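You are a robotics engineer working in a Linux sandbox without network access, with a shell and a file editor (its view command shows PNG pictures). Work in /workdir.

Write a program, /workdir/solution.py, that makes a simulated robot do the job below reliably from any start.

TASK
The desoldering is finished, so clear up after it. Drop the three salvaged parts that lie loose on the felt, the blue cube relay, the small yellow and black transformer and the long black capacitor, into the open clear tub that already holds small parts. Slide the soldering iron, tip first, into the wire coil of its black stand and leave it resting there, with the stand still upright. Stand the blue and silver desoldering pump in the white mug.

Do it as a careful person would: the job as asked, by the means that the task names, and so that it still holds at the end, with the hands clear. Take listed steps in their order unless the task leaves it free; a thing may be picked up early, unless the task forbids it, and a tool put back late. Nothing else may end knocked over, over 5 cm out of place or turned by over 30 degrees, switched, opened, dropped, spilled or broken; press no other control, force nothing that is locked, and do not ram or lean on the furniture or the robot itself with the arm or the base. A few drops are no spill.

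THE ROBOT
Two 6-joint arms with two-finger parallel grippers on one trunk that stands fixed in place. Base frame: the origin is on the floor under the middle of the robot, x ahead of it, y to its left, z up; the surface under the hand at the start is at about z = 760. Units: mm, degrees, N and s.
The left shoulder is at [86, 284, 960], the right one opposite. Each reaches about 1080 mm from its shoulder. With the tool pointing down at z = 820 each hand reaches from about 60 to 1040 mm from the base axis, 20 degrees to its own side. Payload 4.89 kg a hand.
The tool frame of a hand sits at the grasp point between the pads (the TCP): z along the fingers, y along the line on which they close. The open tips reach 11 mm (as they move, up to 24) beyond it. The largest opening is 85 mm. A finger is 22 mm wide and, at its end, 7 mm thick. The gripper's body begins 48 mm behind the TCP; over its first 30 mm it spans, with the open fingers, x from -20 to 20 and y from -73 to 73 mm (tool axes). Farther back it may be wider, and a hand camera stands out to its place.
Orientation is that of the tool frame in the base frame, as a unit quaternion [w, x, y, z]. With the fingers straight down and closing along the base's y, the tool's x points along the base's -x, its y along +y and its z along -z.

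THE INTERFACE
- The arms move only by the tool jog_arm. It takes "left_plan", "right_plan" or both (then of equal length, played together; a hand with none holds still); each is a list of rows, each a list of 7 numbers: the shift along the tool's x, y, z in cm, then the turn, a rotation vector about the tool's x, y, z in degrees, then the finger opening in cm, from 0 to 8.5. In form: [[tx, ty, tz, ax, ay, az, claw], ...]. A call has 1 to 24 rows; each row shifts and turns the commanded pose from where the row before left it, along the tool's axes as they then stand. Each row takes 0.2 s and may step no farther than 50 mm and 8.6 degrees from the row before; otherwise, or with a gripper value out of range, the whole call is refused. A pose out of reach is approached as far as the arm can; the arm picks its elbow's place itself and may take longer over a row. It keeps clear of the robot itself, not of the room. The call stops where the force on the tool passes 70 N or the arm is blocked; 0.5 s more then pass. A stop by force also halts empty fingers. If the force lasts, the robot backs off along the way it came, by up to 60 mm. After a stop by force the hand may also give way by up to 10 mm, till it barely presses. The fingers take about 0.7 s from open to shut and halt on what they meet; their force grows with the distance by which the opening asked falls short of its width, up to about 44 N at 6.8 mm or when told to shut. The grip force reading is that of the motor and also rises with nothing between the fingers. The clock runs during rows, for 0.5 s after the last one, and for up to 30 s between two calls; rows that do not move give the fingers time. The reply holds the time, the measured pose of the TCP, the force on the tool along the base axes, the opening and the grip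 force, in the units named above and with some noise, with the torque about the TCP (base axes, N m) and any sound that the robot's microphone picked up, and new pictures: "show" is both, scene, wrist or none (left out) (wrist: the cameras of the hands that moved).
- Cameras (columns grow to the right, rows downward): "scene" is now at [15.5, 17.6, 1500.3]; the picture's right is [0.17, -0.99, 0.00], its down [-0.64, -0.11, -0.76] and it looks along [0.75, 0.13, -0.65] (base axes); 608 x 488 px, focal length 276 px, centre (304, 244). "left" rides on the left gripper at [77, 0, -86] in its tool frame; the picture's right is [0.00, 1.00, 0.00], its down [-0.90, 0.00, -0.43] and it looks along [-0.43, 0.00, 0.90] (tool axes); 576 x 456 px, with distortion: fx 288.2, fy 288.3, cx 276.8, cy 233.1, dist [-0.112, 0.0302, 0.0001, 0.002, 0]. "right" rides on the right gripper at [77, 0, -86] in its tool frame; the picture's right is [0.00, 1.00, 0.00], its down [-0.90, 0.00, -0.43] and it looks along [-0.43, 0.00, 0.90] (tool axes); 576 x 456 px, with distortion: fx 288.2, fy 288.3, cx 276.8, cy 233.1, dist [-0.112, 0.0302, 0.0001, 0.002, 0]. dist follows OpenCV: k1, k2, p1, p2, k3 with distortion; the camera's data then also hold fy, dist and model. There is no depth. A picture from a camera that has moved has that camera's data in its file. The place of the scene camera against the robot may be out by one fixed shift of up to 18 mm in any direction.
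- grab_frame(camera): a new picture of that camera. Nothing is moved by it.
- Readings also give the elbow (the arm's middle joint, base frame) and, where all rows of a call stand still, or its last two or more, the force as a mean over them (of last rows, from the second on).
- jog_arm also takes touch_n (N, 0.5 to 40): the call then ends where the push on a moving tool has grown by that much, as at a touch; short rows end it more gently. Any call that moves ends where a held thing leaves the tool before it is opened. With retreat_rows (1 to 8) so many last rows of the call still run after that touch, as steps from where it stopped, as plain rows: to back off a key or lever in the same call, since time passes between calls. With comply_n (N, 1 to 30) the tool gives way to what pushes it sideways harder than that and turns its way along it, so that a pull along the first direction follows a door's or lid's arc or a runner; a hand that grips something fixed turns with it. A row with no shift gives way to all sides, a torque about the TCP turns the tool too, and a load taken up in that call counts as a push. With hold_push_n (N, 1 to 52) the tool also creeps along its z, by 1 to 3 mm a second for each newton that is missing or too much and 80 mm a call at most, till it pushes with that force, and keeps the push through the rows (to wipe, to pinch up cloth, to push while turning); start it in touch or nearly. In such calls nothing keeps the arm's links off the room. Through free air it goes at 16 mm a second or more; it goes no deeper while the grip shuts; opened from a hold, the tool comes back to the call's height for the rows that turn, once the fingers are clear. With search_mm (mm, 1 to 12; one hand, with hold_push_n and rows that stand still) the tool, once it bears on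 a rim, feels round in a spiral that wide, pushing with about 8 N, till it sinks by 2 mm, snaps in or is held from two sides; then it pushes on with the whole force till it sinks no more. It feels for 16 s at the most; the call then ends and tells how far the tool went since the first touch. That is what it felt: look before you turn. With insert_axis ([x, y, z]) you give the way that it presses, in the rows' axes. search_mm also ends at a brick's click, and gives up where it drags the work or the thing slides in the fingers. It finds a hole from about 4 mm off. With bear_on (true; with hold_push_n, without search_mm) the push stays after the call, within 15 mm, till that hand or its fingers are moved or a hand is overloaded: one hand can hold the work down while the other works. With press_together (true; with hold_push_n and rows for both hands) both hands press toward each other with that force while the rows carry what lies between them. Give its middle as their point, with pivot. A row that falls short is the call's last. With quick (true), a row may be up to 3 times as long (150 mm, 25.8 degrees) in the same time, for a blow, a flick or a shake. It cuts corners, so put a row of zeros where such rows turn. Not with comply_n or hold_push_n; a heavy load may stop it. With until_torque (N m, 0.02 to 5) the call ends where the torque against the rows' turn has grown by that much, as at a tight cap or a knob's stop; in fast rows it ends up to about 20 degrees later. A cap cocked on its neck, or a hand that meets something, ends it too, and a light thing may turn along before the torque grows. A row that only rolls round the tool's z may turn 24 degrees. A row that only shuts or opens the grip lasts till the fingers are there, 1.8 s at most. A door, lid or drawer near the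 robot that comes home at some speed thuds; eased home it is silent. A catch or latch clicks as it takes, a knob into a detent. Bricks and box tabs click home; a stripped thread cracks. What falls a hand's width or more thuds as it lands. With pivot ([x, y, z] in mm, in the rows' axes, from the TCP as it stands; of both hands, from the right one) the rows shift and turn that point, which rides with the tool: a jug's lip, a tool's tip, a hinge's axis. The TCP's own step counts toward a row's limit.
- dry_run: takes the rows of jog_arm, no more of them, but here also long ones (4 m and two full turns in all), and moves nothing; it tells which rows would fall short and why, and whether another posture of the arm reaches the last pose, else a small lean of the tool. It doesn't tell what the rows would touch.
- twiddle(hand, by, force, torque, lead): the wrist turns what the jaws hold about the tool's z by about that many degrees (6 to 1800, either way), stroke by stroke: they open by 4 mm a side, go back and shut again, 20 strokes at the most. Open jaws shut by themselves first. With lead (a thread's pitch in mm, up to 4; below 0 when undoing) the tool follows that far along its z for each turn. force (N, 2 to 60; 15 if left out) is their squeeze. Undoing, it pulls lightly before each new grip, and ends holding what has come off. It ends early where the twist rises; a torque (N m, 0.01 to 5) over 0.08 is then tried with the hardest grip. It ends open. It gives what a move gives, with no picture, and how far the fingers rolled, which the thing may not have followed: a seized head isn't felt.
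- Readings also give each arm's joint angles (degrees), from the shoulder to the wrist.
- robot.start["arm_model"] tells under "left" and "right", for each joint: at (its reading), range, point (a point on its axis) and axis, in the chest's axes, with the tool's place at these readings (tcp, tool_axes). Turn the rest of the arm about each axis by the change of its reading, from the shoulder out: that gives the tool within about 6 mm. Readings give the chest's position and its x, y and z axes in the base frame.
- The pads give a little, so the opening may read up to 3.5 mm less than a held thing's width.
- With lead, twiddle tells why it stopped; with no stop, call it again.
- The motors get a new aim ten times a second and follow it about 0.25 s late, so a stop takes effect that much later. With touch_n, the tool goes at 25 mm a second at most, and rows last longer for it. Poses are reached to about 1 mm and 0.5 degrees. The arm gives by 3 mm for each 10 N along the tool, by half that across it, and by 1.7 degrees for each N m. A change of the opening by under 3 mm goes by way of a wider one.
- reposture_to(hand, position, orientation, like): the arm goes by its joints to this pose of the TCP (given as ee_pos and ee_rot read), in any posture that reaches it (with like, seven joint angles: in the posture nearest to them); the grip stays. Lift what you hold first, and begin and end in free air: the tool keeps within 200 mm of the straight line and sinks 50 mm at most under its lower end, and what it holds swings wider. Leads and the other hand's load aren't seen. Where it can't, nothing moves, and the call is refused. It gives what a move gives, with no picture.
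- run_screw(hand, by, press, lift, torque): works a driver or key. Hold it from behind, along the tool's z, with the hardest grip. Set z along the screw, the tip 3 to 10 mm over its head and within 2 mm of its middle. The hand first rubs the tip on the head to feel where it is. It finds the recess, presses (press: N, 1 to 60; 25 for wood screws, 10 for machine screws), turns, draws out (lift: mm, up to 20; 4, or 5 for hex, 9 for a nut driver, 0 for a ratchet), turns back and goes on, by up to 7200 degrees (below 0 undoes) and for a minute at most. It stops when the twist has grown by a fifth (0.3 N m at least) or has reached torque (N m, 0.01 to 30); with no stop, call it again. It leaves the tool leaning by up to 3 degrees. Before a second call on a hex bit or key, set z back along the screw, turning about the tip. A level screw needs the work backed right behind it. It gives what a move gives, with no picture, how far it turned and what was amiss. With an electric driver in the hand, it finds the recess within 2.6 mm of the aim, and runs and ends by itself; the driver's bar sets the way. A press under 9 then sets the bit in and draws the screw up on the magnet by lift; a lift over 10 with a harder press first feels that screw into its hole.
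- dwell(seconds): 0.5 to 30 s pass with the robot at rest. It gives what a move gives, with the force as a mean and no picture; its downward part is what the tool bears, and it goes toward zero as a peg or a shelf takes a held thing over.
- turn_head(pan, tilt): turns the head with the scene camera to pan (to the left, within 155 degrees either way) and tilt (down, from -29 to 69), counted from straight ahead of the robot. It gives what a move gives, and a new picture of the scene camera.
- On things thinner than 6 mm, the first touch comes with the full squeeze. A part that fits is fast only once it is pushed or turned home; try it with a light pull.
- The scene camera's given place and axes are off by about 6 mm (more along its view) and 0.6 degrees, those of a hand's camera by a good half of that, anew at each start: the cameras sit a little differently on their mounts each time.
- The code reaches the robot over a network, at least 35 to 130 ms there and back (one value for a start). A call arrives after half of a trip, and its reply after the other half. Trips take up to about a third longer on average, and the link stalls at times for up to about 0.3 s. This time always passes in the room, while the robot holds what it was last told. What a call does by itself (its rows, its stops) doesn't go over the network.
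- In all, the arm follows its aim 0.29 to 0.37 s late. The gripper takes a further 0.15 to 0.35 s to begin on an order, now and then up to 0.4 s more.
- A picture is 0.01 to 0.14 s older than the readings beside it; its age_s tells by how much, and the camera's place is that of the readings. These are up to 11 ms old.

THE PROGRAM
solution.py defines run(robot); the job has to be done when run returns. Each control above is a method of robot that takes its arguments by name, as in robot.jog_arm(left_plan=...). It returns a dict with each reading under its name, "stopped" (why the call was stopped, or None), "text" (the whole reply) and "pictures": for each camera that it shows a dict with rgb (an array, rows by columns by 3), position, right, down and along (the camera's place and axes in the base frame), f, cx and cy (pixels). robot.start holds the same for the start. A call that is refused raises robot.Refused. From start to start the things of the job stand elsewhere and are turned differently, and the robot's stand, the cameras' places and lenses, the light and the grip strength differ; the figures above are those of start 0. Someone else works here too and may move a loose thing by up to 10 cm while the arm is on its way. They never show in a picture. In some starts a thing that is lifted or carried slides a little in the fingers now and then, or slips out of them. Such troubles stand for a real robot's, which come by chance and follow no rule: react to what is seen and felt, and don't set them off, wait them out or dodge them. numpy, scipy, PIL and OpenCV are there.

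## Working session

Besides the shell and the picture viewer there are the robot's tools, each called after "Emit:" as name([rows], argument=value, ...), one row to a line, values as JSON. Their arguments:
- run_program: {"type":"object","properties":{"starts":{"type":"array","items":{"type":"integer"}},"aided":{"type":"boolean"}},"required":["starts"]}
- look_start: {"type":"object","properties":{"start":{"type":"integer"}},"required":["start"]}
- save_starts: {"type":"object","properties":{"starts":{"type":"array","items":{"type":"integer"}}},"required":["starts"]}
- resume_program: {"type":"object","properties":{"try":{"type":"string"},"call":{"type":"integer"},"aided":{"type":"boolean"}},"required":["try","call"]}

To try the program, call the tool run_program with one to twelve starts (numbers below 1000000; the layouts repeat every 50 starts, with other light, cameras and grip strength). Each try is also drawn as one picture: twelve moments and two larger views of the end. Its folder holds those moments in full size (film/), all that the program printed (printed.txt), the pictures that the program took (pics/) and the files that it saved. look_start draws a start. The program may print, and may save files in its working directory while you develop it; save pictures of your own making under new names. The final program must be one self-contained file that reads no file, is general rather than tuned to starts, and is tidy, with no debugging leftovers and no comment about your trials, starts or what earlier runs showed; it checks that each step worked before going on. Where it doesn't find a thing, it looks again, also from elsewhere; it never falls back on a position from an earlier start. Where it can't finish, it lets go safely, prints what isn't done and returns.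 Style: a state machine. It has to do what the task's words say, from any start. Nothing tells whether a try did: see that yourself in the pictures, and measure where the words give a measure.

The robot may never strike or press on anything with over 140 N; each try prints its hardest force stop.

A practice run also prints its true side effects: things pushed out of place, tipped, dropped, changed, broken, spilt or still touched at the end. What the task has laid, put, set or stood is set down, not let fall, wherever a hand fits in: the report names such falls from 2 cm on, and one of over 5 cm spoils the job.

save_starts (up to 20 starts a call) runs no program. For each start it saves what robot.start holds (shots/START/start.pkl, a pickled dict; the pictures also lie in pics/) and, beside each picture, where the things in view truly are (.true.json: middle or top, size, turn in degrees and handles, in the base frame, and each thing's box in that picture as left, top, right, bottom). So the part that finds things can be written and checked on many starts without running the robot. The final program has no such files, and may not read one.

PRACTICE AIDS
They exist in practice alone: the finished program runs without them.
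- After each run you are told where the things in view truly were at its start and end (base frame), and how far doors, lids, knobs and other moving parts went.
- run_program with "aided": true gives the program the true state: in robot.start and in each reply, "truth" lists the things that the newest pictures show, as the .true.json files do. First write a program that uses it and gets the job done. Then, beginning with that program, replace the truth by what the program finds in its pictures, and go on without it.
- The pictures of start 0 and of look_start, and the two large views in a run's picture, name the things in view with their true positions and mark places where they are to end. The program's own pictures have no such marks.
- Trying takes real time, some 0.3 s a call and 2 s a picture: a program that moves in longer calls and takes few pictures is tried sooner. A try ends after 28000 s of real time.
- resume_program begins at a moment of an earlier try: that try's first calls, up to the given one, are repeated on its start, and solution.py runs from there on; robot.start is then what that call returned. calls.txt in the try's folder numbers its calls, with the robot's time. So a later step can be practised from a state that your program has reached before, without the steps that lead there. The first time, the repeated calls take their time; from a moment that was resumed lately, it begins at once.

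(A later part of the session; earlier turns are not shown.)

```bash
cd /workdir && cat src/a_base.py src/b_arm.py
```

```text
"""Clear up after desoldering: parts into the tub, iron into its stand, pump into the mug.

The hand cameras survey the bench and are calibrated on the felt's pattern. Each thing is found
by laying a model of its shape and colours over the pictures, and is looked at again just
before it is touched. A model of the arms keeps every move clear of what was seen. Units: mm,
degrees and N.
"""
import copy
import itertools

import cv2
import numpy as np
from scipy import ndimage
from scipy.optimize import least_squares
from scipy.spatial.transform import Rotation

TABLE = 760.0
HIGH = 1185.0
HANDS = ('left', 'right')
OTHER = dict(left='right', right='left')
SIDE = dict(left=1, right=-1)
UP = np.array([0.0, 0.0, 1.0])


class Trouble(Exception):
    """A step did not work out."""


# ---------------------------------------------------------------- geometry

def unit(v):
    v = np.asarray(v, float)
    return v / np.maximum(np.linalg.norm(v, axis=-1, keepdims=True), 1e-9)


def dot(a, b):
    return (a * b).sum(-1)


def heading(degrees):
    return np.array([np.cos(np.radians(degrees)), np.sin(np.radians(degrees)), 0.0])


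def pose(position=(0, 0, 0), rotation=np.eye(3)):
    T = np.eye(4)
    T[:3, :3], T[:3, 3] = rotation, position
    return T


def shift(x=0.0, y=0.0, z=0.0):
    return pose((x, y, z))


def turn(x=0.0, y=0.0, z=0.0):
    """The pose that only turns, by this rotation vector."""
    return pose(rotation=Rotation.from_rotvec([x, y, z], degrees=True).as_matrix())


def apply(T, points):
    return np.asarray(points, float) @ T[:3, :3].T + T[:3, 3]


def inverse(T):
    return pose(-T[:3, :3].T @ T[:3, 3], T[:3, :3].T)


def yaw_of(T):
    return float(np.degrees(np.arctan2(T[1, 0], T[0, 0])))


def gap(A, B):
    """Distance and angle between two poses."""
    cosine = (np.trace(A[:3, :3].T @ B[:3, :3]) - 1) / 2
    return np.linalg.norm(A[:3, 3] - B[:3, 3]), np.degrees(np.arccos(np.clip(cosine, -1, 1)))


def between(A, B, step=10.0, angle=3.0):
    """Poses on the straight way from A to B, with both ends."""
    distance, degrees = gap(A, B)
    t = np.linspace(0, 1, int(max(distance / step, degrees / angle)) + 2)[:, None]
    spin = Rotation.from_matrix(A[:3, :3].T @ B[:3, :3]).as_rotvec()
    T = np.tile(np.eye(4), (len(t), 1, 1))
    T[:, :3, :3] = A[:3, :3] @ Rotation.from_rotvec(spin * t).as_matrix()
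    T[:, :3, 3] = A[:3, 3] + t * (B[:3, 3] - A[:3, 3])
    return T


def downward(yaw, pitch=0.0, roll=0.0):
    """Fingers down with the camera towards `yaw`; pitch swings them towards the camera's side."""
    return turn(z=yaw) @ turn(x=180) @ turn(y=pitch) @ turn(x=roll)


def ring(radius, z=0.0, count=24):
    a = np.linspace(0, 2 * np.pi, count, endpoint=False)
    return np.column_stack([radius * np.cos(a), radius * np.sin(a), np.full(count, float(z))])


def box(*ranges):
    return np.array(list(itertools.product(*ranges)), float)


def beads(a, b, radius, count):
    """Balls (x, y, z, radius) strung from a to b."""
    return np.column_stack([np.linspace(a, b, count), np.broadcast_to(radius, count)])


def moved(T, balls):
    return np.column_stack([apply(T, balls[:, :3]), balls[:, 3]])


def floor_grid(x0, x1, y0, y1, z, step):
    X, Y = np.meshgrid(np.arange(x0, x1, step), np.arange(y0, y1, step), indexing='ij')
    return np.stack([X, Y, np.full(X.shape, z)], -1).astype(np.float32)


# ---------------------------------------------------------------- the arms and their room

def finger_reach(opening):
    """How far the fingertips stand beyond the TCP."""
    return np.sqrt(57.5 ** 2 - (opening / 2 - 5.7) ** 2) - 33.0


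def finger_balls(opening):
    y, z = opening / 2 + 4, finger_reach(opening)
    return np.array([(x, s * y, z - back, 4.5) for s in (1, -1) for x in (-7, 7) for back in (4, 16)])


def finger_solids(opening):
    """The fingers and their links, as convex solids in the tool frame."""
    y, z = opening / 2, finger_reach(opening)
    finger = [box((-12, 12), (y, y + 8), (z, z - 38)),
              np.vstack([box((-12, 12), (y + 2, y + 13), [z - 35]), box((-18, 18), (y + 2, y + 31), [z - 49]),
                         box((-18, 18), (6, 70), [-70])])]
    return [points * (1, s, 1) for s in (1, -1) for points in finger]


def hand_balls(opening):
    """The gripper behind its pads, its plug and its camera, as balls in the tool frame."""
    y, z = opening / 2, finger_reach(opening)
    half = [(6, y + 7, z - 31, 7), (-6, y + 7, z - 31, 7), (0, y + 17, z - 47, 15), (8, y / 2 + 8, -48, 12),
            (-8, y / 2 + 8, -48, 12), (7, y / 2 + 32, -48, 14), (-7, y / 2 + 32, -48, 14), (0, 50, -68, 19),
            (0, 22, -84, 28)]
    middle = [(0, 0, -108, 40), (0, 0, -138, 42), (-36, 0, -97, 23), (-36, 0, -121, 23),
              (78, 0, -95, 25), (52, 0, -112, 24)]
    return np.array(half + [(a, -b, c, r) for a, b, c, r in half] + middle, float)


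class Arm:
    """Kinematics of one arm; the right one is the mirror image of the left."""
    FOOT = np.array([60.0, 420.0, 960.0])
    UPPER, FORE, INSET, WRIST, TOOL = 425.0, 392.0, 134.0, 100.0, 242.0
    LOW = np.array([-110, -70, 14, -55, 22, -168])
    HIGH = np.array([110, 100, 150, 255, 158, 168])

    def __init__(self, hand):
        self.mirror = np.array([1.0, 1.0 if hand == 'left' else -1.0, 1.0])

    @staticmethod
    def plane(azimuth):
        c, s = np.cos(azimuth), np.sin(azimuth)
        return np.stack([c, s, 0 * c], -1), np.stack([-s, c, 0 * c], -1)

    def joints(self, T):
        """Joint angles for tool poses; NaN where a pose is out of reach."""
        x, z = T[..., :3, 0] * self.mirror, T[..., :3, 2] * self.mirror
        wrist = T[..., :3, 3] * self.mirror - self.TOOL * z - self.FOOT
        with np.errstate(invalid='ignore'):
            azimuth = (np.arctan2(wrist[..., 1], wrist[..., 0])
                       + np.arcsin(self.INSET / np.hypot(wrist[..., 0], wrist[..., 1])))
            ahead, out = self.plane(azimuth)
            link = unit(np.cross(z, out))
            end = wrist - self.WRIST * link
            u, v = dot(end, ahead), end[..., 2]
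            elbow = np.arccos((u * u + v * v - self.UPPER ** 2 - self.FORE ** 2) / (2 * self.UPPER * self.FORE))
            shoulder = np.arctan2(u, v) - np.arctan2(self.FORE * np.sin(elbow),
                                                     self.UPPER + self.FORE * np.cos(elbow))
            bend = shoulder + elbow - np.arctan2(dot(link, ahead), link[..., 2]) + np.pi / 2
            q = np.degrees(np.stack([-azimuth, shoulder, elbow, bend, np.arccos(np.clip(-dot(z, out), -1, 1)),
                                     np.arctan2(dot(np.cross(link, x), z), -dot(link, x))], -1))
            q[..., 3] = (q[..., 3] + 76) % 360 - 76
        return q

    def slack(self, q):
        """Degrees left to the nearest joint limit."""
        return np.nan_to_num(np.minimum(q - self.LOW, self.HIGH - q).min(-1), nan=-99.0)

    def forward(self, q):
        """Tool poses and the balls of the arm's links for rows of joint angles."""
        q = np.radians(q)
        ahead, out = self.plane(-q[:, 0])

        def along(angle):
            return np.sin(angle)[:, None] * ahead + np.cos(angle)[:, None] * UP

        elbow = self.FOOT + self.UPPER * along(q[:, 1])
        end = elbow + self.FORE * along(q[:, 1] + q[:, 2])
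        link = along(q[:, 1] + q[:, 2] - q[:, 3] + np.pi / 2)
        wrist = end - self.INSET * out + self.WRIST * link
        z = -np.cos(q[:, 4:5]) * out + np.sin(q[:, 4:5]) * np.cross(out, link)
        x = -np.cos(q[:, 5:]) * link + np.sin(q[:, 5:]) * np.cross(z, link)
        T = np.tile(np.eye(4), (len(q), 1, 1))
        T[:, :3, 0], T[:, :3, 2] = x * self.mirror, z * self.mirror
        T[:, :3, 1] = np.cross(T[:, :3, 2], T[:, :3, 0])
        T[:, :3, 3] = (wrist + self.TOOL * z) * self.mirror
        bones = [(self.FOOT - 138 * out, elbow - 138 * out, 58, 7), (elbow - 170 * out, elbow + 20 * out, 62, 3),
                 (elbow - 7 * out, end - 7 * out, 45, 10), (end + 28 * out, end - 130 * out, 45, 5),
                 (wrist - 130 * link, wrist + 5 * link, 45, 4), (wrist - 30 * z, wrist + 80 * z, 44, 4)]
        centres = np.concatenate([np.linspace(a, b, n, axis=1) for a, b, _, n in bones], 1) * self.mirror
        radii = np.concatenate([np.full(n, r) for _, _, r, n in bones])
        return T, np.dstack([centres, np.broadcast_to(radii, centres.shape[:2])])


class Room:
    """What the arms must keep clear of: a height map of the bench, and balls for known things."""
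    X0, X1, Y0, Y1, CELL, TALLEST = 200.0, 1240.0, -900.0, 900.0, 8.0, 392.0

    def __init__(self):
        self.field = None
        self.things = {}

    def carve(self, views):
        """Wherever a camera sees felt, the way to it is free; all else on the bench may be solid."""
        self.cells = floor_grid(self.X0, self.X1, self.Y0, self.Y1, TABLE, self.CELL)
        self.height = np.full(self.cells.shape[:2], self.TALLEST)
        for level in np.arange(232.0, -1, -self.CELL):
            for view in views:
                self.height[view.sample(view.bare, self.cells + level * UP) > 0.9] = level
        felt = (from_above(views, [view.bare for view in views], self.cells)[0] > 0.8).sum((1, 2))
        bench = np.flatnonzero(felt > 0.35 * felt.max())
        self.height[:bench[0] + 2] = self.height[bench[-1] - 1:] = 0
        unknown = self.height == self.TALLEST
        self.height[unknown] = 64
        tall = ndimage.binary_opening(unknown, np.ones((5, 5)))
        self.height[ndimage.binary_dilation(tall, np.ones((5, 5)))] = self.TALLEST
        self.measure(self.things.values())

    def put(self, name, balls):
        """Let balls stand for a thing."""
        self.things[name] = balls
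        self.measure([balls])

    def measure(self, things):
        """The distance from each place to the height map, once the blur of these things is taken out of it."""
        for x, y, z, radius in itertools.chain(*things):
            near = np.hypot(self.cells[..., 0] - x, self.cells[..., 1] - y) < radius + 12 + (z - TABLE) / 4
            self.height[near & (self.height < self.TALLEST)] = 0
        levels = np.arange(0.0, self.TALLEST + 200, self.CELL)
        free = (levels > self.height[..., None] - self.CELL) | (self.height[..., None] < 24)
        self.field = (ndimage.distance_transform_edt(free) * self.CELL - self.CELL / 2).astype(np.float32)

    def clearance(self, balls, others=(), ignore=()):
        """The free space around each of these balls."""
        centres = balls[..., :3]
        if self.field is None:
            room = centres[..., 2] - TABLE - self.TALLEST
            room[centres[..., 0] < self.X0] = 200.0
        else:
            index = (centres - (self.X0, self.Y0, TABLE)) / self.CELL
            room = ndimage.map_coordinates(self.field, np.moveaxis(index, -1, 0), order=1, mode='nearest')
        solid = [b for name, b in self.things.items() if name not in ignore] + list(others)
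        if solid:
            solid = np.concatenate(solid)
            square = dot(centres, centres)[..., None] + dot(solid[:, :3], solid[:, :3]) - 2 * centres @ solid[:, :3].T
            room = np.minimum(room, (np.sqrt(np.maximum(square, 0)) - solid[:, 3]).min(-1))
        return room - balls[..., 3]
```

```bash
cd /workdir && cat src/c_view.py src/d_things.py
```

```text
# ---------------------------------------------------------------- pictures

FELT = np.array([150.0, 69.0, 67.0], np.float32)


def ramp(x, low, high):
    """0 at `low`, 1 at `high`, straight between them."""
    return np.clip((x - low) / (high - low), 0, 1).astype(np.float32)


def given_place(picture):
    u, _, v = np.linalg.svd(np.column_stack([picture['right'], picture['down'], picture['along']]))
    return pose(picture['position'], u @ v)


class View:
    """A picture of a hand camera, with its lens, its place and what colour each pixel has."""

    def __init__(self, picture, hand, tool, opening, mount):
        self.rgb, self.hand, self.tool = picture['rgb'], hand, tool
        self.focal = np.array([picture['f'], picture.get('fy', picture['f'])])
        self.centre = np.array([picture['cx'], picture['cy']])
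        self.lens = np.array(picture.get('dist', np.zeros(5)), float)
        self.correct(mount)
        self.seen = self.outside(tool, finger_solids(opening))
        self.seen[int(0.89 * len(self.seen)):] = 0
        self.classify()

    def correct(self, mount):
        """Take the camera to sit at this pose in the tool's frame."""
        self.place = self.tool @ mount
        self.eye = self.place[:3, 3]

    def distort(self, x, y):
        k1, k2, p1, p2, k3 = self.lens
        r = x * x + y * y
        gain = 1 + r * (k1 + r * (k2 + r * k3))
        return x * gain + 2 * p1 * x * y + p2 * (r + 2 * x * x), y * gain + p1 * (r + 2 * y * y) + 2 * p2 * x * y

    def project(self, points):
        q = (points - self.eye) @ self.place[:3, :3]
        depth = np.maximum(q[..., 2], 1e-3)
        x, y = self.distort(np.clip(q[..., 0] / depth, -2, 2), np.clip(q[..., 1] / depth, -2, 2))
        return np.stack([x, y], -1) * self.focal + self.centre

    def on_plane(self, pixels, z):
        """Where these pixels' rays meet the height z."""
        goal = (np.asarray(pixels, float) - self.centre) / self.focal
        x, y = goal[..., 0], goal[..., 1]
        for _ in range(8):
            a, b = self.distort(x, y)
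            x, y = x + goal[..., 0] - a, y + goal[..., 1] - b
        ray = np.stack([x, y, np.ones_like(x)], -1) @ self.place[:3, :3].T
        return self.eye + ray * ((z - self.eye[2]) / ray[..., 2])[..., None]

    def sample(self, image, points):
        """The image's values where a grid of points shows in it; 0 outside."""
        return cv2.remap(image, self.project(points).astype(np.float32), None, cv2.INTER_LINEAR)

    def outside(self, T, solids):
        """1 for the pixels that these convex solids at T leave free."""
        mask = np.ones(self.rgb.shape[:2], np.float32)
        for points in solids:
            cv2.fillConvexPoly(mask, cv2.convexHull(self.project(apply(T, points)).round().astype(np.int32)), 0)
        return cv2.erode(mask, np.ones((7, 7), np.uint8))

    def without(self, T, solids):
        """The same view, with what these solids cover left out."""
        view = copy.copy(self)
        view.seen = self.seen * self.outside(T, solids)
        return view

    def classify(self):
        """Grade each pixel for each colour, with the felt as the reference for light and cast."""
        rgb = cv2.GaussianBlur(self.rgb.astype(np.float32), (0, 0), 0.6) + 1
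        red = (rgb[..., 0] > 1.7 * rgb[..., 1:].max(-1)) & (rgb[..., 0] > 50)
        if red.sum() > 2000:
            rgb *= FELT / np.median(rgb[red], 0)
        r, g, b = np.moveaxis(rgb, -1, 0)
        redness = (r - (g + b) / 2) / (r + (g + b) / 2 + 6)
        amber = (g - b) / (g + 20)
        blue = ramp((b - np.maximum(r, g)) / (b + 20), 0.1, 0.3)
        yellow = ramp(amber, 0.12, 0.3) * ramp(g / r, 0.55, 0.7) * ramp(g / r, 1.2, 1.05)
        green = ramp((g - r) / (g + 20), 0.1, 0.22)
        plain = (1 - ramp(redness, 0.1, 0.24)) * (1 - blue) * (1 - yellow) * (1 - green)
        felt = ramp(redness, 0.08, 0.18) * ramp(amber, 0.3, 0.15) * ramp(amber, -0.3, -0.15)
        self.colours = dict(felt=felt, blue=blue, yellow=yellow, grey=plain, white=plain * ramp(g, 85, 125),
                            black=plain * ramp(g, 115, 85), coal=plain * ramp(g, 150, 120),
                            amber=np.maximum(yellow, plain * ramp(g, 115, 85)), any=1 - felt,
                            ink=np.maximum(plain, ramp(rgb.max(-1), 58, 42)))
        self.light = np.log(b + 10)
        bare = ((felt > 0.5) & (r - np.maximum(g, b) > 16)).astype(np.uint8)
        bare = cv2.morphologyEx(bare, cv2.MORPH_CLOSE, np.ones((2, 2), np.uint8))
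        _, parts, stats, _ = cv2.connectedComponentsWithStats(cv2.erode(bare, np.ones((3, 3), np.uint8)))
        self.bare = ((parts > 0) & (stats[parts, cv2.CC_STAT_AREA] > 400)) * self.seen


def felt_matches(views, step=1.25, half=16, reach=12):
    """Rows (view, pixel, other view, pixel) of spots of felt that show in two views."""
    grid = floor_grid(380, 1020, -520, 520, TABLE, step)
    layers = []
    for view in views:
        shade = view.sample(np.log(view.rgb[..., :2].sum(-1, dtype=np.float32) + 20), grid)
        mask = (view.sample(cv2.morphologyEx(view.bare, cv2.MORPH_CLOSE, np.ones((7, 7))), grid) > 0.99)
        mask = mask.astype(np.float32)
        fine, coarse = (cv2.GaussianBlur(shade * mask, (0, 0), s) / (cv2.GaussianBlur(mask, (0, 0), s) + 1e-4)
                        for s in (1.2, 5.0))
        layers.append(((fine - coarse) * mask, cv2.blur(mask, (2 * half + 1,) * 2) > 0.98))
    wide, rows = half + reach, []
    lattice = np.zeros(grid.shape[:2], bool)
    lattice[wide:-wide:20, wide:-wide:20] = True
    for (i, (a, a_whole)), (j, (b, b_whole)) in itertools.combinations(enumerate(layers), 2):
        spots = np.argwhere(lattice & a_whole & b_whole)
        for r, c in spots[::len(spots) // 90 + 1]:
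            match = cv2.matchTemplate(b[r - wide:r + wide + 1, c - wide:c + wide + 1],
                                      a[r - half:r + half + 1, c - half:c + half + 1], cv2.TM_CCOEFF_NORMED)
            _, best, _, (x, y) = cv2.minMaxLoc(match)
            if best > 0.55 and 0 < min(x, y) and max(x, y) < 2 * reach:
                vertex = [(p - n) / (2 * (p - 2 * m + n) - 1e-9) for p, m, n in
                          (match[y - 1:y + 2, x], match[y, x - 1:x + 2])]
                offset = step * np.array([y - reach + vertex[0], x - reach + vertex[1], 0])
                rows.append((i, *views[i].project(grid[r, c]), j, *views[j].project(grid[r, c] + offset)))
    return np.array(rows).reshape(-1, 6)


def calibrate(views, mounts):
    """Better mounts for the cameras: those with which all views agree on the felt's pattern."""
    rows = felt_matches(views)
    spread = np.array([3, 3, 4, 0.4, 0.4, 0.4] * 2 + [0.5])

    def corrected(x):
        return {hand: mounts[hand] @ shift(*c[:3]) @ turn(*c[3:]) for hand, c in zip(HANDS, (x[:6], x[6:12]))}

    def misfit(x):
        ends, trial = np.zeros((2, len(rows), 3)), corrected(x)
        for k, view in enumerate(views):
            view.correct(trial[view.hand])
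            for side in (0, 1):
                mine = rows[:, 3 * side] == k
                ends[side, mine] = view.on_plane(rows[mine, 3 * side + 1:3 * side + 3], TABLE + x[12])
        error = (ends[0] - ends[1])[:, :2]
        return np.r_[(error / (1 + dot(error, error) / 4)[:, None] ** 0.4).ravel(), x / spread]

    x = least_squares(misfit, np.zeros(13), x_scale=spread, max_nfev=15).x
    misfit(x)
    return corrected(x)

# ---------------------------------------------------------------- finding things

def climb(score, steps, rounds=5):
    """The offsets from zero that maximise a score, by ever finer trial steps along each axis."""
    x = np.zeros(len(steps))
    best = score(x)
    for fineness in 0.5 ** np.arange(rounds):
        for _ in range(10):
            start = x
            for move in np.diag(steps) * fineness:
                for trial in (x + move, x - move):
                    if (value := score(trial)) > best:
                        x, best = trial, value
                        break
            if x is start:
                break
            if (value := score(2 * x - start)) > best:
                x, best = 2 * x - start, value
    return x


def from_above(views, images, grid):
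    """One map of the bench from these views' images, and where it is known."""
    total, weight = 0, 1e-9
    for view, image in zip(views, images):
        pixels = view.project(grid).astype(np.float32)
        sharpness = (300.0 / np.linalg.norm(grid - view.eye, axis=-1)) ** 2
        share = cv2.remap(view.seen, pixels, None, cv2.INTER_LINEAR) * sharpness
        total = total + np.atleast_3d(cv2.remap(image, pixels, None, cv2.INTER_LINEAR)) * share[..., None]
        weight = weight + share
    return (total / weight[..., None]).astype(np.float32), weight > 0.01


def around(point, reach):
    return point[0] - reach, point[0] + reach, point[1] - reach, point[1] + reach


def rod(*profile):
    """Pieces of a round thing along x, from rows (from, to, radius there, radius here, colour)."""
    return [(np.vstack([ring(r0, a, 16), ring(r1, b, 16)])[:, [2, 0, 1]], colour) for a, b, r0, r1, colour in profile]


class Shape:
    """What is known of a thing's looks, and of the room it takes."""

    def showing(self, views, T, count=3):
        """The views that show a thing at T best."""
        def worth(view):
            points = apply(T, self.corners)
            share = view.sample(view.seen, points[None]).mean()
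            return share ** 3 / np.linalg.norm(points.mean(0) - view.eye) if share > self.enough else 0
        return sorted((v for v in views if worth(v)), key=worth, reverse=True)[:count]


class Solid(Shape):
    """A thing's shape as convex pieces of known colour, to be laid over the pictures."""
    enough = 0.35

    def __init__(self, name, pieces, balls, rest, level, anchor, symmetry=360, plan=None, least=0.3):
        self.name, self.pieces, self.least = name, pieces, least
        self.balls = self.footing = np.array(balls, float)
        self.rest, self.level, self.anchor, self.symmetry = rest, level, anchor, symmetry
        self.solids = [points for points, _ in pieces]
        self.corners = np.vstack(self.solids)
        self.middle = (self.corners.min(0) + self.corners.max(0)) / 2
        self.length = np.ptp(self.corners, axis=0).max()
        self.probes = self.footprint(pieces[:plan])

    def footprint(self, pieces):
        """For each colour, points that have it when the thing lies on the felt and is seen from above."""
        labels = np.zeros((600, 600), np.uint8)
        names = ['felt'] + sorted({colour for _, colour in pieces})
        for points, colour in pieces:
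            cv2.fillConvexPoly(labels, cv2.convexHull((points[:, :2] + 300).round().astype(np.int32)),
                               names.index(colour))
        away = ndimage.distance_transform_edt(labels == 0)
        areas = [(away > 5) & (away < 9)] + [labels == k for k in range(1, len(names))]
        spots = [np.argwhere(area)[:, ::-1] - 300.0 for area in areas]
        spots[0] = spots[0][np.argsort(np.arctan2(*spots[0].T))]
        return {name: s[np.linspace(0, len(s) - 1, 48).astype(int)] for name, s in zip(names, spots)}

    def loneliness(self, sectors):
        """How free the thing lies, from the felt's share around it; small things must lie free all round."""
        return sectors.mean(-1) * (0.25 + 0.75 * sectors.min(-1) if self.length < 50 else 1)

    def candidates(self, views, area):
        """The likeliest poses on the felt inside an area (x0, x1, y0, y1), best first."""
        step, names = 2.0, list(self.probes)
        pad = self.length + 12
        grid = floor_grid(area[0] - pad, area[1] + pad, area[2] - pad, area[3] + pad, TABLE + self.level, step)
        maps, known = from_above(views, [np.dstack([v.colours[n] for n in names]) for v in views], grid)
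        maps[~known] = 0.45
        colour, point = self.anchor
        stride, edge = (1 if self.length < 50 else 2), int(pad / step)
        seeds = np.zeros(known.shape, bool)
        seeds[edge:-edge:stride, edge:-edge:stride] = True
        seeds = np.argwhere(seeds & known & (maps[..., names.index(colour)] > 0.3))
        found = []
        for yaw in np.arange(0, self.symmetry, min(15.0, 900 / self.length)):
            spin, score = turn(z=yaw)[:2, :2], 1.0
            for k, name in enumerate(names):
                offsets = np.round((self.probes[name] - point) @ spin.T / step).astype(int)
                grades = maps[seeds[:, :1] + offsets[:, 0], seeds[:, 1:] + offsets[:, 1], k]
                score = score * (0.05 + (grades.mean(1) if k else self.loneliness(grades.reshape(-1, 16, 3).mean(2))))
            found += [(score[i], yaw, *grid[tuple(seeds[i])][:2]) for i in np.argsort(-score)[:150]]
        chosen = []
        for score, yaw, x, y in sorted(found, reverse=True):
            T = shift(x, y, TABLE + self.rest) @ turn(z=yaw) @ shift(-point[0], -point[1])
            if len(chosen) == 4 or score < 0.4 * max(found)[0]:
                break
            if all(self.apart(T, other) for other in chosen):
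                chosen.append(T)
        return chosen

    def apart(self, A, B):
        distance = np.linalg.norm(apply(A, self.middle) - apply(B, self.middle))
        return distance > max(20, self.length / 3) or (self.symmetry == 360 and gap(A, B)[1] > 45)

    def overlay(self, view, T):
        """A function that paints the pieces at a pose near T, and the colour grades under that canvas."""
        pixels = view.project(apply(T, self.corners))
        size = np.array(view.seen.shape[::-1])
        low = np.clip(pixels.min(0) - 30, 0, size - 2).astype(int)
        high = np.clip(pixels.max(0) + 30, low + 2, size).astype(int)
        zoom = int(np.clip(np.sqrt(150000 / np.prod(high - low)), 1, 4))

        def cut(image):
            return cv2.resize(image[low[1]:high[1], low[0]:high[0]], None, fx=zoom, fy=zoom)

        names = sorted({colour for _, colour in self.pieces})
        splits = np.cumsum([len(p) for p in self.solids])[:-1]
        centres = np.array([p.mean(0) for p in self.solids])
        seen = cut(view.seen)

        def paint(T):
            canvas = np.zeros(seen.shape, np.uint8)
            corners = ((view.project(apply(T, self.corners)) - low + 0.5) * zoom - 0.5) * 16
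            corners = np.split(corners.round().astype(np.int32), splits)
            for k in np.argsort(-np.linalg.norm(apply(T, centres) - view.eye, axis=1)):
                cv2.fillConvexPoly(canvas, cv2.convexHull(corners[k]), 1 + names.index(self.pieces[k][1]), shift=4)
            return canvas

        return paint, seen, [cut(view.colours[n]) for n in ['felt'] + names], zoom

    def fit(self, views, T, place=None, steps=None, stiffness=0.0):
        """The pose near T that covers the thing best; `place` turns offsets into poses."""
        if place is None:
            def place(x):
                return shift(x[0], x[1]) @ T @ shift(*self.middle) @ turn(z=x[2]) @ shift(*-self.middle)
            steps = (2, 2, 300 / self.length)
        layers = []
        for view in views:
            paint, seen, grades, zoom = self.overlay(view, T)
            layers.append((paint, [(2 * grade - 1) * seen / zoom ** 2 for grade in grades[1:]]))

        def score(x):
            total, U = -np.sum(stiffness * x * x), place(x)
            for paint, gains in layers:
                canvas = paint(U)
                for k, gain in enumerate(gains):
                    mask = cv2.compare(canvas, k + 1, cv2.CMP_EQ)
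                    total += cv2.mean(gain, mask)[0] * cv2.countNonZero(mask)
            return total

        return place(climb(score, steps))

    def quality(self, views, T, alone=True):
        """From 0 to 1: how well the worst of the colours agrees, and whether felt lies around."""
        hits, areas, around = 0, 0, []
        for view in views:
            paint, seen, grades, zoom = self.overlay(view, T)
            canvas = paint(T)
            masks = [canvas == k for k in range(1, len(grades))]
            hits = hits + np.array([(grade * seen)[mask].sum() for grade, mask in zip(grades[1:], masks)]) / zoom ** 2
            areas = areas + np.array([seen[mask].sum() for mask in masks]) / zoom ** 2
            away = cv2.distanceTransform((canvas == 0).astype(np.uint8), cv2.DIST_L2, 3) / zoom
            halo = (away > 2) & (away < 6)
            if halo.any():
                spots = np.argwhere(halo)
                sector = (np.arctan2(*(spots - spots.mean(0)).T) * 8 / np.pi % 16).astype(int) % 16
                felt, known = (np.bincount(sector, w[halo], 16) for w in (grades[0] * seen, seen))
                around.append(self.loneliness((felt + 1) / (known + 1)))
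        return float(np.min(hits / (areas + 5)) * (np.mean(around or 0) if alone else 1))

    def find(self, views, area, allowed=lambda T: True):
        """The best (quality, pose) in the area."""
        results = [(0.0, None)]
        for T in filter(allowed, self.candidates(views, area)):
            best = self.showing(views, T)
            if best:
                T = self.fit(best, T)
                results.append((self.quality(best, T), T))
        return max(results, key=lambda r: r[0])

    def track(self, views, T):
        """The best (quality, pose) close to T."""
        views = self.showing(views, T)
        if not views:
            return 0.0, None
        T = self.fit(views, T)
        return self.quality(views, T, alone=self.length > 50), T


class Tool(Solid):
    """A long round thing, which is also to be found while it is off the felt."""

    def __init__(self, name, profile, balls, rest, level, anchor):
        super().__init__(name, rod(*profile), balls, rest, level, anchor)
        self.outline = np.array([(s, np.interp(s, (a, b), (r0, r1))) for a, b, r0, r1, _ in profile
                                 for s in np.arange(a + 1, b - 1, 2.5) if r0 > 3]).T
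        self.bands = np.array([(a[1], a[3], b[2]) for a, b in zip(profile, profile[1:]) if a[4] != b[4]])

    def fit_free(self, views, T):
        """The pose near T whose colours agree best, shifted and turned in any way."""
        def place(x):
            return T @ shift(*self.middle) @ shift(*x[:3]) @ turn(0, *x[3:]) @ shift(*-self.middle)
        return self.fit(views, T, place, (2, 1, 1, 1.5, 1), stiffness=1.0)

    def sharpness(self, view, poses, reach):
        """For each pose, how much the picture changes within `reach` of the outline and the colour bands."""
        shade = np.log(cv2.GaussianBlur(view.rgb.astype(np.float32), (0, 0), 0.7) + 20)
        origin, axis = poses[:, None, :3, 3], poses[:, None, :3, 0]
        side = unit(np.cross(axis, origin - view.eye))
        facing = np.cross(axis, side)

        def change(*rows):
            points = [origin + s[:, None] * axis + (r * np.sin(a))[:, None] * side + (r * np.cos(a))[:, None] * facing
                      for s, r, a in rows]
            step = np.linalg.norm(view.sample(shade, points[0]) - view.sample(shade, points[1]), axis=-1)
            return np.tanh(2 * step) * view.sample(view.seen, points[0])

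        s, r = self.outline
        edges = [change((s, r - reach, a), (s, r + reach, a)) for a in (np.pi / 2, -np.pi / 2)]
        s, before, after = np.repeat(self.bands, 9, axis=0).T
        a = np.tile(np.linspace(-0.9, 0.9, 9), len(self.bands))
        return np.sqrt(edges[0] * edges[1]).sum(1) + change((s - 2, before, a), (s + 2, after, a)).sum(1)

    def in_fingers(self, views, tool, hold, offsets):
        """The hold that agrees best with the edges. Between flat pads the thing can only slide and swivel."""
        pads = shift(z=15)
        swivel = np.degrees(np.arctan2(-hold[2, 0], hold[0, 0]))
        hold = shift(hold[0, 3], 0, hold[2, 3]) @ turn(y=swivel) @ turn(x=0 if hold[1, 1] > 0 else 180)
        x = np.zeros(4)
        for ys, counts, fineness in ((offsets, (6, 6, 14), 1.0), ([0], (3, 3, 3), 0.3)):
            xs, zs, angles = (np.arange(-n, n + 1) * step * fineness for n, step in zip(counts, (2, 2, 1.2)))
            trials = x + box(xs, ys, zs, angles)
            holds = np.tile(pads, (len(trials), 1, 1))
            holds[:, :3, :3] = Rotation.from_rotvec(trials[:, 3:] * (0, 1, 0), degrees=True).as_matrix()
            holds[:, :3, 3] += trials[:, :3]
            holds = holds @ inverse(pads) @ hold
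            score = sum(self.sharpness(view, tool @ holds, 0.6 + 0.7 * fineness) for view in views)
            best = np.argmax(score - 0.7 * np.linalg.norm(trials[:, [0, 2, 3]], axis=1))
            x = trials[best]
        return holds[best]


class Vessel(Shape):
    """An open round vessel, known by its light rim and by the colour inside it."""
    enough = 0.55

    def __init__(self, name, radius, height, lip, inside, least, balls):
        self.name, self.radius, self.height = name, radius, height
        self.lip, self.inside, self.least = lip, inside, least
        self.balls, self.middle = np.array(balls, float), np.array([0, 0, height / 2])
        self.corners, self.footing = ring(radius, height), np.array([[0, 0, 0, radius - 2]])
        self.solids = [np.vstack([ring(radius + lip), ring(radius + lip, height)])]

    def find(self, views, area, allowed=lambda T: True):
        """The best (quality, pose) in the area."""
        step = 1.0 if area[1] - area[0] < 300 else 2.0
        edge = int(self.radius / step) + 8
        pad = edge * step
        grid = floor_grid(area[0] - pad, area[1] + pad, area[2] - pad, area[3] + pad, TABLE + self.height, step)
        angles = np.linspace(0, 2 * np.pi, 48, endpoint=False)
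        total, count = 0, 0
        for view in views:
            pixels = view.project(grid).astype(np.float32)
            light, seen, inside = (cv2.remap(image, pixels, None, cv2.INTER_LINEAR)
                                   for image in (view.light, view.seen, view.colours[self.inside]))
            for angle in angles:
                def at(image, radius):
                    r, c = (edge + int(round(radius * f(angle) / step)) for f in (np.cos, np.sin))
                    return image[r:len(image) - 2 * edge + r, c:image.shape[1] - 2 * edge + c]
                sides = np.maximum(at(light, self.radius - self.lip) + 0.05 * (self.inside == 'felt'),
                                   at(light, self.radius + self.lip) + 0.1) - 0.1
                visible = at(seen, self.radius + self.lip) * at(seen, self.radius - self.lip)
                ridge = ramp(at(light, self.radius) - sides, 0.05, 0.4)
                total = total + visible * ridge * (0.3 + 0.7 * at(inside, self.radius - self.lip - 2))
                count = count + visible
        score = cv2.GaussianBlur(total / (count + 12), (0, 0), 0.7)
        r, c = np.unravel_index(np.argmax(score), score.shape)
        T = shift(*grid[r + edge, c + edge, :2], TABLE)
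        return (float(score[r, c]), T) if allowed(T) and self.showing(views, T) else (0.0, None)

    def track(self, views, T):
        """The best (quality, pose) close to T."""
        return self.find(views, around(T[:3, 3], 12))


def wall(radii, heights, size, count):
    """Balls that stand for the wall of a round vessel."""
    return np.vstack([np.column_stack([ring(r, z, count), np.full(count, size)]) for r, z in zip(radii, heights)])


RELAY = Solid('relay', [(box((-7.8, 7.8), (-7.6, 7.6), (0, 15)), 'blue')], [(0, 0, 7, 10)],
              rest=0, level=11, anchor=('blue', (0, 0)), symmetry=90)
TRANSFORMER = Solid('transformer', [(box((-8, 8), (-3.5, 3.5), (1, 14)), 'amber'),
                                    (box((-6, 6), (3.5, 6.5), (3, 12)), 'yellow'),
                                    (box((-6, 6), (-6.5, -3.5), (3, 12)), 'yellow')], [(0, 0, 7, 10)],
                    rest=0, level=10, anchor=('amber', (0, 0)), symmetry=180)
CAPACITOR = Solid('capacitor', rod((-16.5, 16.5, 6.3, 6.3, 'ink')), beads((-11, 0, 0), (11, 0, 0), 7, 3),
                  rest=6.3, level=7, anchor=('ink', (0, 0)), symmetry=180)
IRON = Tool('iron', [(0, 12, 0.7, 2, 'grey'), (12, 59, 3.8, 3.7, 'grey'), (59, 68, 7, 7, 'grey'),
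                     (68, 86, 9, 10, 'black'), (86, 90, 11.3, 11.3, 'white'), (90, 104, 11, 9.2, 'black'),
                     (104, 142.5, 9.2, 9.5, 'black'), (142.5, 185, 9.6, 9.6, 'white'),
                     (185, 206.5, 9.6, 7.7, 'white'), (206.5, 244, 6.3, 4, 'black')],
            np.vstack([beads((4, 0, 0), (56, 0, 0), 5, 6), beads((72, 0, 0), (236, 0, 0), 11, 12)]),
            rest=11.3, level=13, anchor=('white', (172, 0)))
PUMP = Tool('pump', [(0, 10, 1.7, 2.7, 'grey'), (10, 87, 9.8, 10, 'grey'), (87, 132, 10.5, 10.5, 'blue'),
                     (132, 156, 10.5, 10.5, 'any'), (156, 207, 10.5, 10.5, 'blue')],
            np.vstack([[(4, 0, 0, 4)], beads((20, 0, 0), (198, 0, 0), 11, 14)]),
            rest=10.5, level=12, anchor=('blue', (118, 0)))
# The coil's frame in the stand's: the origin in the mouth, x out of it along the coil.
COIL = shift(-12.5, 54.4, 107.5) @ turn(z=90) @ turn(y=-52)
STAND = Solid('stand', [(box((0, 67.5), (-39, 39), (0, 14)), 'coal'),
                        (np.vstack([box((-67.5, 4), (-39, 39), [0]), box([2], (-38.3, 38.3), [35]),
                                    box([-66.5], (-38.3, 38.3), [18])]), 'coal')]
              + [(apply(COIL, p), colour) for p, colour in rod((-16, 0, 15.5, 17.5, 'black'))],
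              [(x, y, 8, 26) for x in (-46, 0, 46) for y in (-18, 18)]
              + list(moved(COIL, beads((-75, 0, 0), (-8, 0, 0), np.linspace(10, 19, 5), 5))),
              rest=0, level=18, anchor=('coal', (0, 0)), plan=2, least=0.45)
TUB = Vessel('tub', 50.3, 56, 4.0, 'felt', 0.12, wall((50, 48, 46), (52, 36, 20), 4, 36))
MUG = Vessel('mug', 37.0, 95, 4.5, 'grey', 0.2,
             np.vstack([wall((36,) * 4, (90, 68, 46, 24), 6, 20), wall((62, 62), (66, 40), 16, 16)]))
PARTS = (RELAY, TRANSFORMER, CAPACITOR)
BENCH = (380, 1020, -480, 520)
```

```bash
cd /workdir && cat src/e_robot.py src/f_bench.py
```

```text
# ---------------------------------------------------------------- moving and looking

PARK = {hand: shift(380, 400 * SIDE[hand], HIGH) @ downward(180) for hand in HANDS}
SWING = np.array([1, 1, 1, 2, 2, 3])  # Degrees of each joint that move the hand about equally far.
NOTHING = np.zeros((0, 4))


class Body:
    """The robot, with moves that are checked against the room."""
    MARGIN = 12.0

    def __init__(self, robot):
        self.robot, self.state = robot, robot.start
        self.arms = {hand: Arm(hand) for hand in HANDS}
        self.claw = {hand: 85.0 for hand in HANDS}
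        self.load = {hand: NOTHING for hand in HANDS}
        self.reserved = {hand: [] for hand in HANDS}
        self.mounts = {hand: inverse(self.tool(hand)) @ given_place(robot.start['pictures'][hand]) for hand in HANDS}
        self.room = Room()

    def tool(self, hand):
        w, x, y, z = self.state[hand + '_ee_rot']
        return pose(self.state[hand + '_ee_pos'], Rotation.from_quat([x, y, z, w]).as_matrix())

    def joints(self, hand):
        return np.delete(np.array(self.state[hand + '_joint angles'], float), 2)

    def width(self, hand):
        return self.state[hand + '_width']

    def view(self, hand, picture):
        return View(picture, hand, self.tool(hand), self.width(hand), self.mounts[hand])

    def look(self, hand):
        return self.view(hand, self.robot.grab_frame(camera=hand)['pictures'][hand])

    def balls(self, hand, q, extra):
        """The balls of the links and those given in the tool frame, for rows of joint angles."""
        T, links = self.arms[hand].forward(q)
        centres = extra[:, :3] @ T[:, :3, :3].transpose(0, 2, 1) + T[:, None, :3, 3]
        return links, np.dstack([centres, np.broadcast_to(extra[:, 3], centres.shape[:2])])

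    def taken_by(self, hand, parked):
        """Balls, with room to spare, for an arm where it is or parks, and where it is about to go."""
        arm = self.arms[hand]
        q = np.array([arm.joints(PARK[hand]) if parked else self.joints(hand), *map(arm.joints, self.reserved[hand])])
        opening = max(self.width(hand), 45.0)
        links, front = self.balls(hand, q, np.vstack([hand_balls(opening), finger_balls(opening)]))
        return np.vstack([*links, *front, moved(self.tool(hand), self.load[hand])]) + (0, 0, 0, 18)

    def clearance(self, hand, q, opening=None, load=None, ignore=(), pads=True, parked=False):
        """For rows of joint angles, the least free space around the arm, the hand and its load."""
        opening = self.width(hand) if opening is None else opening
        extra = [hand_balls(opening), self.load[hand] if load is None else load]
        links, front = self.balls(hand, q, np.vstack(extra + [finger_balls(opening)] * pads))
        rest = self.taken_by(OTHER[hand], parked)
        trunk = beads((0, 0, 700), (0, 0, 1560), 130, 9)
        space = [self.room.clearance(links, [rest]) - 8, links[:, 10:, 2] - links[:, 10:, 3] - TABLE - 30,
                 self.room.clearance(front, [rest, trunk], ignore), front[..., 2] - front[..., 3] - TABLE]
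        camera = front[:, len(extra[0]) - 2:, None]
        space.append((np.linalg.norm(camera[..., :3] - links[:, None, 10:25, :3], axis=-1)
                      - camera[..., 3] - links[:, None, 10:25, 3]).min(-1))
        space.append(links[:, -4:-3, 0] - 200)
        return np.concatenate(space, 1).min(1)

    def judge(self, hand, poses, **how):
        """The clearance at each of these tool poses; far below zero where one is out of reach."""
        arm = self.arms[hand]
        q = arm.joints(np.asarray(poses))
        result = np.full(len(q), -999.0)
        reached = np.flatnonzero(arm.slack(q) > 0)
        for some in np.array_split(reached, len(reached) // 200 + 1):
            if len(some):
                result[some] = self.clearance(hand, q[some], **how)
        return result

    def rank(self, hand, costs, poses, least, count=1, **how):
        """The best (cost, index) of these rows of tool poses; tight room, joints near a limit and a long way cost more."""
        costs, poses, arm = np.asarray(costs, float), np.asarray(poses), self.arms[hand]
        q = arm.joints(poses)
        slack = arm.slack(q).min(1)
        way = np.abs((q[:, 0] - self.joints(hand)) / SWING).max(1)
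        costs = costs + np.maximum(14 - slack, 0) + way / 10
        order, best = [k for k in np.argsort(costs) if slack[k] > 2], []
        for first in range(0, len(order), 60):
            some = order[first:first + 60]
            if len(best) == count and best[-1][0] <= costs[some[0]]:
                break
            room = self.judge(hand, poses[some].reshape(-1, 4, 4), **how).reshape(len(some), -1).min(1)
            best += [(costs[k] + 2 * max(least + 9 - r, 0), k) for k, r in zip(some, room) if r >= least]
            best = sorted(best)[:count]
        return best

    def route(self, hand, goal):
        """A free way to a tool pose, as straight legs of joint angles, or None."""
        arm, here = self.arms[hand], self.tool(hand)
        ends = np.array([arm.joints(here), arm.joints(goal)])
        if np.isnan(ends).any():
            return None
        needed = min(self.MARGIN, self.clearance(hand, ends).min() - 1.0)
        rises = [(), (0, 40), (40, 40), (40, 0), (0, 100), (100, 0), (100, 100), (60, 180), (180, 60), (180, 180)]
        vias = [[arm.joints(shift(z=h) @ T) for h, T in zip(rise, (here, goal)) if h] for rise in rises]
        random = np.random.default_rng(0)
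        for spread in np.linspace(8, 45, 300):
            middles = [ends[0] + t * (ends[1] - ends[0]) for t in ((0.5,), (0.2, 0.8))[random.integers(2)]]
            jump = random.normal(0, spread, 6) * (0.6, 0.6, 0.6, 1, 1, 0.5) - (0, spread / 2, 0, 0, 0, 0)
            vias.append([np.clip(m + jump, arm.LOW, arm.HIGH) for m in middles])
        for via in vias:
            stops = np.array([ends[0], *via, ends[1]])
            if np.isnan(stops).any():
                continue
            legs = [np.linspace(a, b, int(np.abs((b - a) / SWING).max()) + 2) for a, b in zip(stops, stops[1:])]
            if all(self.clearance(hand, np.vstack(legs)[::stride]).min() >= needed for stride in (6, 1)):
                return legs
        return None

    def follow(self, hand, poses, step, **options):
        """Jog through these poses, `step` mm a row at most. Returns why it stopped, or None."""
        stops = [poses[0]]
        for T, following in zip(poses[1:], list(poses[2:]) + [None]):
            distance, angle = (np.inf, 0) if following is None else gap(stops[-1], following)
            if distance > step or angle > min(8.0, step / 4):
                stops += list(between(stops[-1], T, step * 1.001, 8.01)[1:])
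        rows = []
        for A, B in zip(stops, stops[1:]):
            D = inverse(A) @ B
            spin = Rotation.from_matrix(D[:3, :3]).as_rotvec(degrees=True)
            rows.append([float(v) for v in (*D[:3, 3] / 10, *spin, self.claw[hand] / 10)])
        for some in np.array_split(np.array(rows), (len(rows) - 1) // 24 + 1):
            self.state = self.robot.jog_arm(**{hand + '_plan': some.tolist()}, **options)
            if self.state['stopped']:
                return self.state['stopped']
        return None

    def slide(self, hand, goal, step=15.0, **options):
        """Go straight to a pose. Returns why the move stopped, or None."""
        return self.follow(hand, [self.tool(hand), goal], step, **options)

    def settle(self, hand, goal, step=15.0):
        """Take out what is left between the tool and a pose close by."""
        distance, angle = gap(self.tool(hand), goal)
        if distance > 0.8 or angle > 0.4:
            self.slide(hand, goal, step)

    def travel(self, hand, goal, step=36.0):
        """Go to a pose by a free way, slowly where that is narrow."""
        legs = self.route(hand, goal)
        if legs is None:
            raise Trouble(f'no free way for the {hand} hand')
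        for q in legs:
            narrow = self.clearance(hand, q).min() < 22
            stopped = self.follow(hand, self.arms[hand].forward(q)[0], min(step, 20.0) if narrow else step)
            if stopped:
                raise Trouble(stopped)

    def set_claw(self, hand, opening):
        self.claw[hand] = float(np.clip(opening, 0, 85))
        self.state = self.robot.jog_arm(**{hand + '_plan': [[0] * 6 + [self.claw[hand] / 10]] * 2})

    def park(self, hand):
        if gap(self.tool(hand), PARK[hand])[0] > 10:
            self.travel(hand, PARK[hand])

    def gaze(self, hand, point, sights, distance):
        """Aim a camera at a point, as near to one of these lines of sight as the room allows. False if it can't."""
        offset = np.array([20.0, 0.0, distance])
        eye = self.mounts[hand][:3, 3]
        if not len(self.load[hand]) and self.claw[hand] < 85 and self.judge(hand, [self.tool(hand)], opening=85.0) > 5:
            self.set_claw(hand, 85)
        turns = np.array([downward(*angles) for angles in itertools.product(
            range(0, 360, 30), range(-45, 46, 15), range(-45, 46, 15))])
        off = np.degrees(np.arccos(np.clip(turns[:, :3, :3] @ unit(offset - eye) @ unit(sights).T, -1, 1))).min(1)
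        poses = np.array([shift(*point) @ R @ shift(*-offset) for R in turns[off < 40]])
        ray = beads(eye, offset - 70 * unit(offset - eye), 0, 8)
        for _, k in self.rank(hand, off[off < 40], poses[:, None], 15, 4, load=np.vstack([self.load[hand], ray])):
            if self.route(hand, poses[k]) is not None:
                self.travel(hand, poses[k])
                return True
        return False

class Bench:
    """Where the things were last known to be, and the looking that finds them."""

    def __init__(self, body):
        self.body, self.places, self.sure, self.views = body, {}, set(), []

    def note(self, model, T):
        self.places[model] = T
        self.sure.add(model)
        self.body.room.put(model.name, moved(T, model.balls))

    def take(self, model):
        """The thing has left its place in a hand."""
        self.sure.discard(model)
        self.body.room.things.pop(model.name, None)

    def tour(self, views):
        """Pictures of the whole bench: first from above all that may stand there, then from close by."""
        body = self.body
        for hand in HANDS:
            body.park(hand)
            views.append(body.look(hand))
        for hand, side in SIDE.items():
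            for T in (shift(790, side * 190, HIGH) @ downward(side * -45, 18),
                      shift(480, side * 250, HIGH) @ downward(180, 8)):
                body.travel(hand, T)
                views.append(body.look(hand))
            body.park(hand)
        if body.room.field is None:
            body.room.carve(views)
        for hand, side in SIDE.items():
            for x, y, yaw, pitch in ((600, 60, -90, -10), (700, -20, 90, 15)):
                poses = [shift(x - back, side * (y - over), 960 + up) @ downward(side * yaw, pitch)
                         for up in (0, 40, 80, 150) for over in (0, 60, 120) for back in (0, 80)]
                for k in np.flatnonzero(body.judge(hand, poses) > 25)[:1]:
                    body.travel(hand, poses[k])
                    views.append(body.look(hand))
            body.park(hand)
        return views

    def survey(self, models):
        """Map the bench and find these things on it. The first survey also calibrates the cameras."""
        body, first = self.body, not self.views
        self.views = self.tour([body.look(hand) for hand in HANDS if first])
        if first:
            body.mounts = calibrate(self.views, body.mounts)
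        body.room.carve(self.views)
        for model in models:
            self.search(model, self.views, BENCH)

    def vacant(self, model, T):
        """Whether a part or a vessel at T would be neither in a vessel nor a piece of a larger thing."""
        point = apply(T, model.middle)[:2]
        if model in PARTS or model in (TUB, MUG):
            others = (TUB, MUG, STAND, IRON, PUMP) if model in PARTS else (TUB, MUG)
            for other in self.sure.intersection(others) - {model}:
                balls = moved(self.places[other], other.footing)
                if (np.linalg.norm(balls[:, :2] - point, axis=1) < balls[:, 3] + getattr(model, 'radius', 3)).any():
                    return False
        return True

    def search(self, model, views, area, strictness=1.0):
        """Find a thing in an area (x0, x1, y0, y1). Returns whether the views show it there."""
        quality, T = model.find(views, area, lambda T: self.vacant(model, T))
        self.sure.discard(model)
        if quality >= strictness * model.least:
            self.note(model, T)
        return model in self.sure

    def update(self, model, views):
        """Take a thing's place from new views, which may show it moved. Returns whether they show it."""
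        quality, T = model.track(views, self.places[model])
        if quality >= 1.5 * model.least:
            self.note(model, T)
            return True
        return self.search(model, views, around(apply(self.places[model], model.middle), 130))

    def glances(self, model, hands):
        """Ever more views of a thing's last place, from above and from the sides."""
        body, views = self.body, []
        point = np.r_[apply(self.places[model], model.middle)[:2], TABLE + 30]
        for hand in hands:
            if not len(body.load[OTHER[hand]]):
                body.park(OTHER[hand])
            for sight in (-UP, heading(50) - 1.5 * UP, heading(-50) - 1.5 * UP):
                if body.gaze(hand, point, [sight], 240):
                    views.append(body.look(hand))
                    self.views.append(views[-1])
                    yield views

    def locate(self, model, hands):
        """Make sure of a thing: about its last place, then with free hands all over the bench."""
        if model not in self.sure and model in self.places:
            area = around(apply(self.places[model], model.middle), 200)
            any(self.search(model, views, area) for views in self.glances(model, hands))
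        if model not in self.sure and not any(len(load) for load in self.body.load.values()):
            self.survey([model])
        if model not in self.sure:
            raise Trouble(f'the {model.name} was not found')

    def clutter(self, grips, width, opening):
        """For each grip, the share of the felt under the fingers that something else covers."""
        z = finger_reach(opening)
        ys = np.linspace(width / 2 + 5, opening / 2 + 9, 6)
        spots = np.array([apply(G, box(np.linspace(-13, 13, 7), np.r_[ys, -ys], [z])) for G in grips])
        spots[..., 2] = TABLE + 3
        covered, known = 0, 1e-9
        for view in self.views:
            weight = view.sample(view.seen, spots) * (200 / np.linalg.norm(view.eye - spots[0, 0])) ** 4
            covered, known = covered + weight * view.sample(view.colours['any'], spots), known + weight
        return ramp(covered / known, 0.3, 0.7).mean(1)
```

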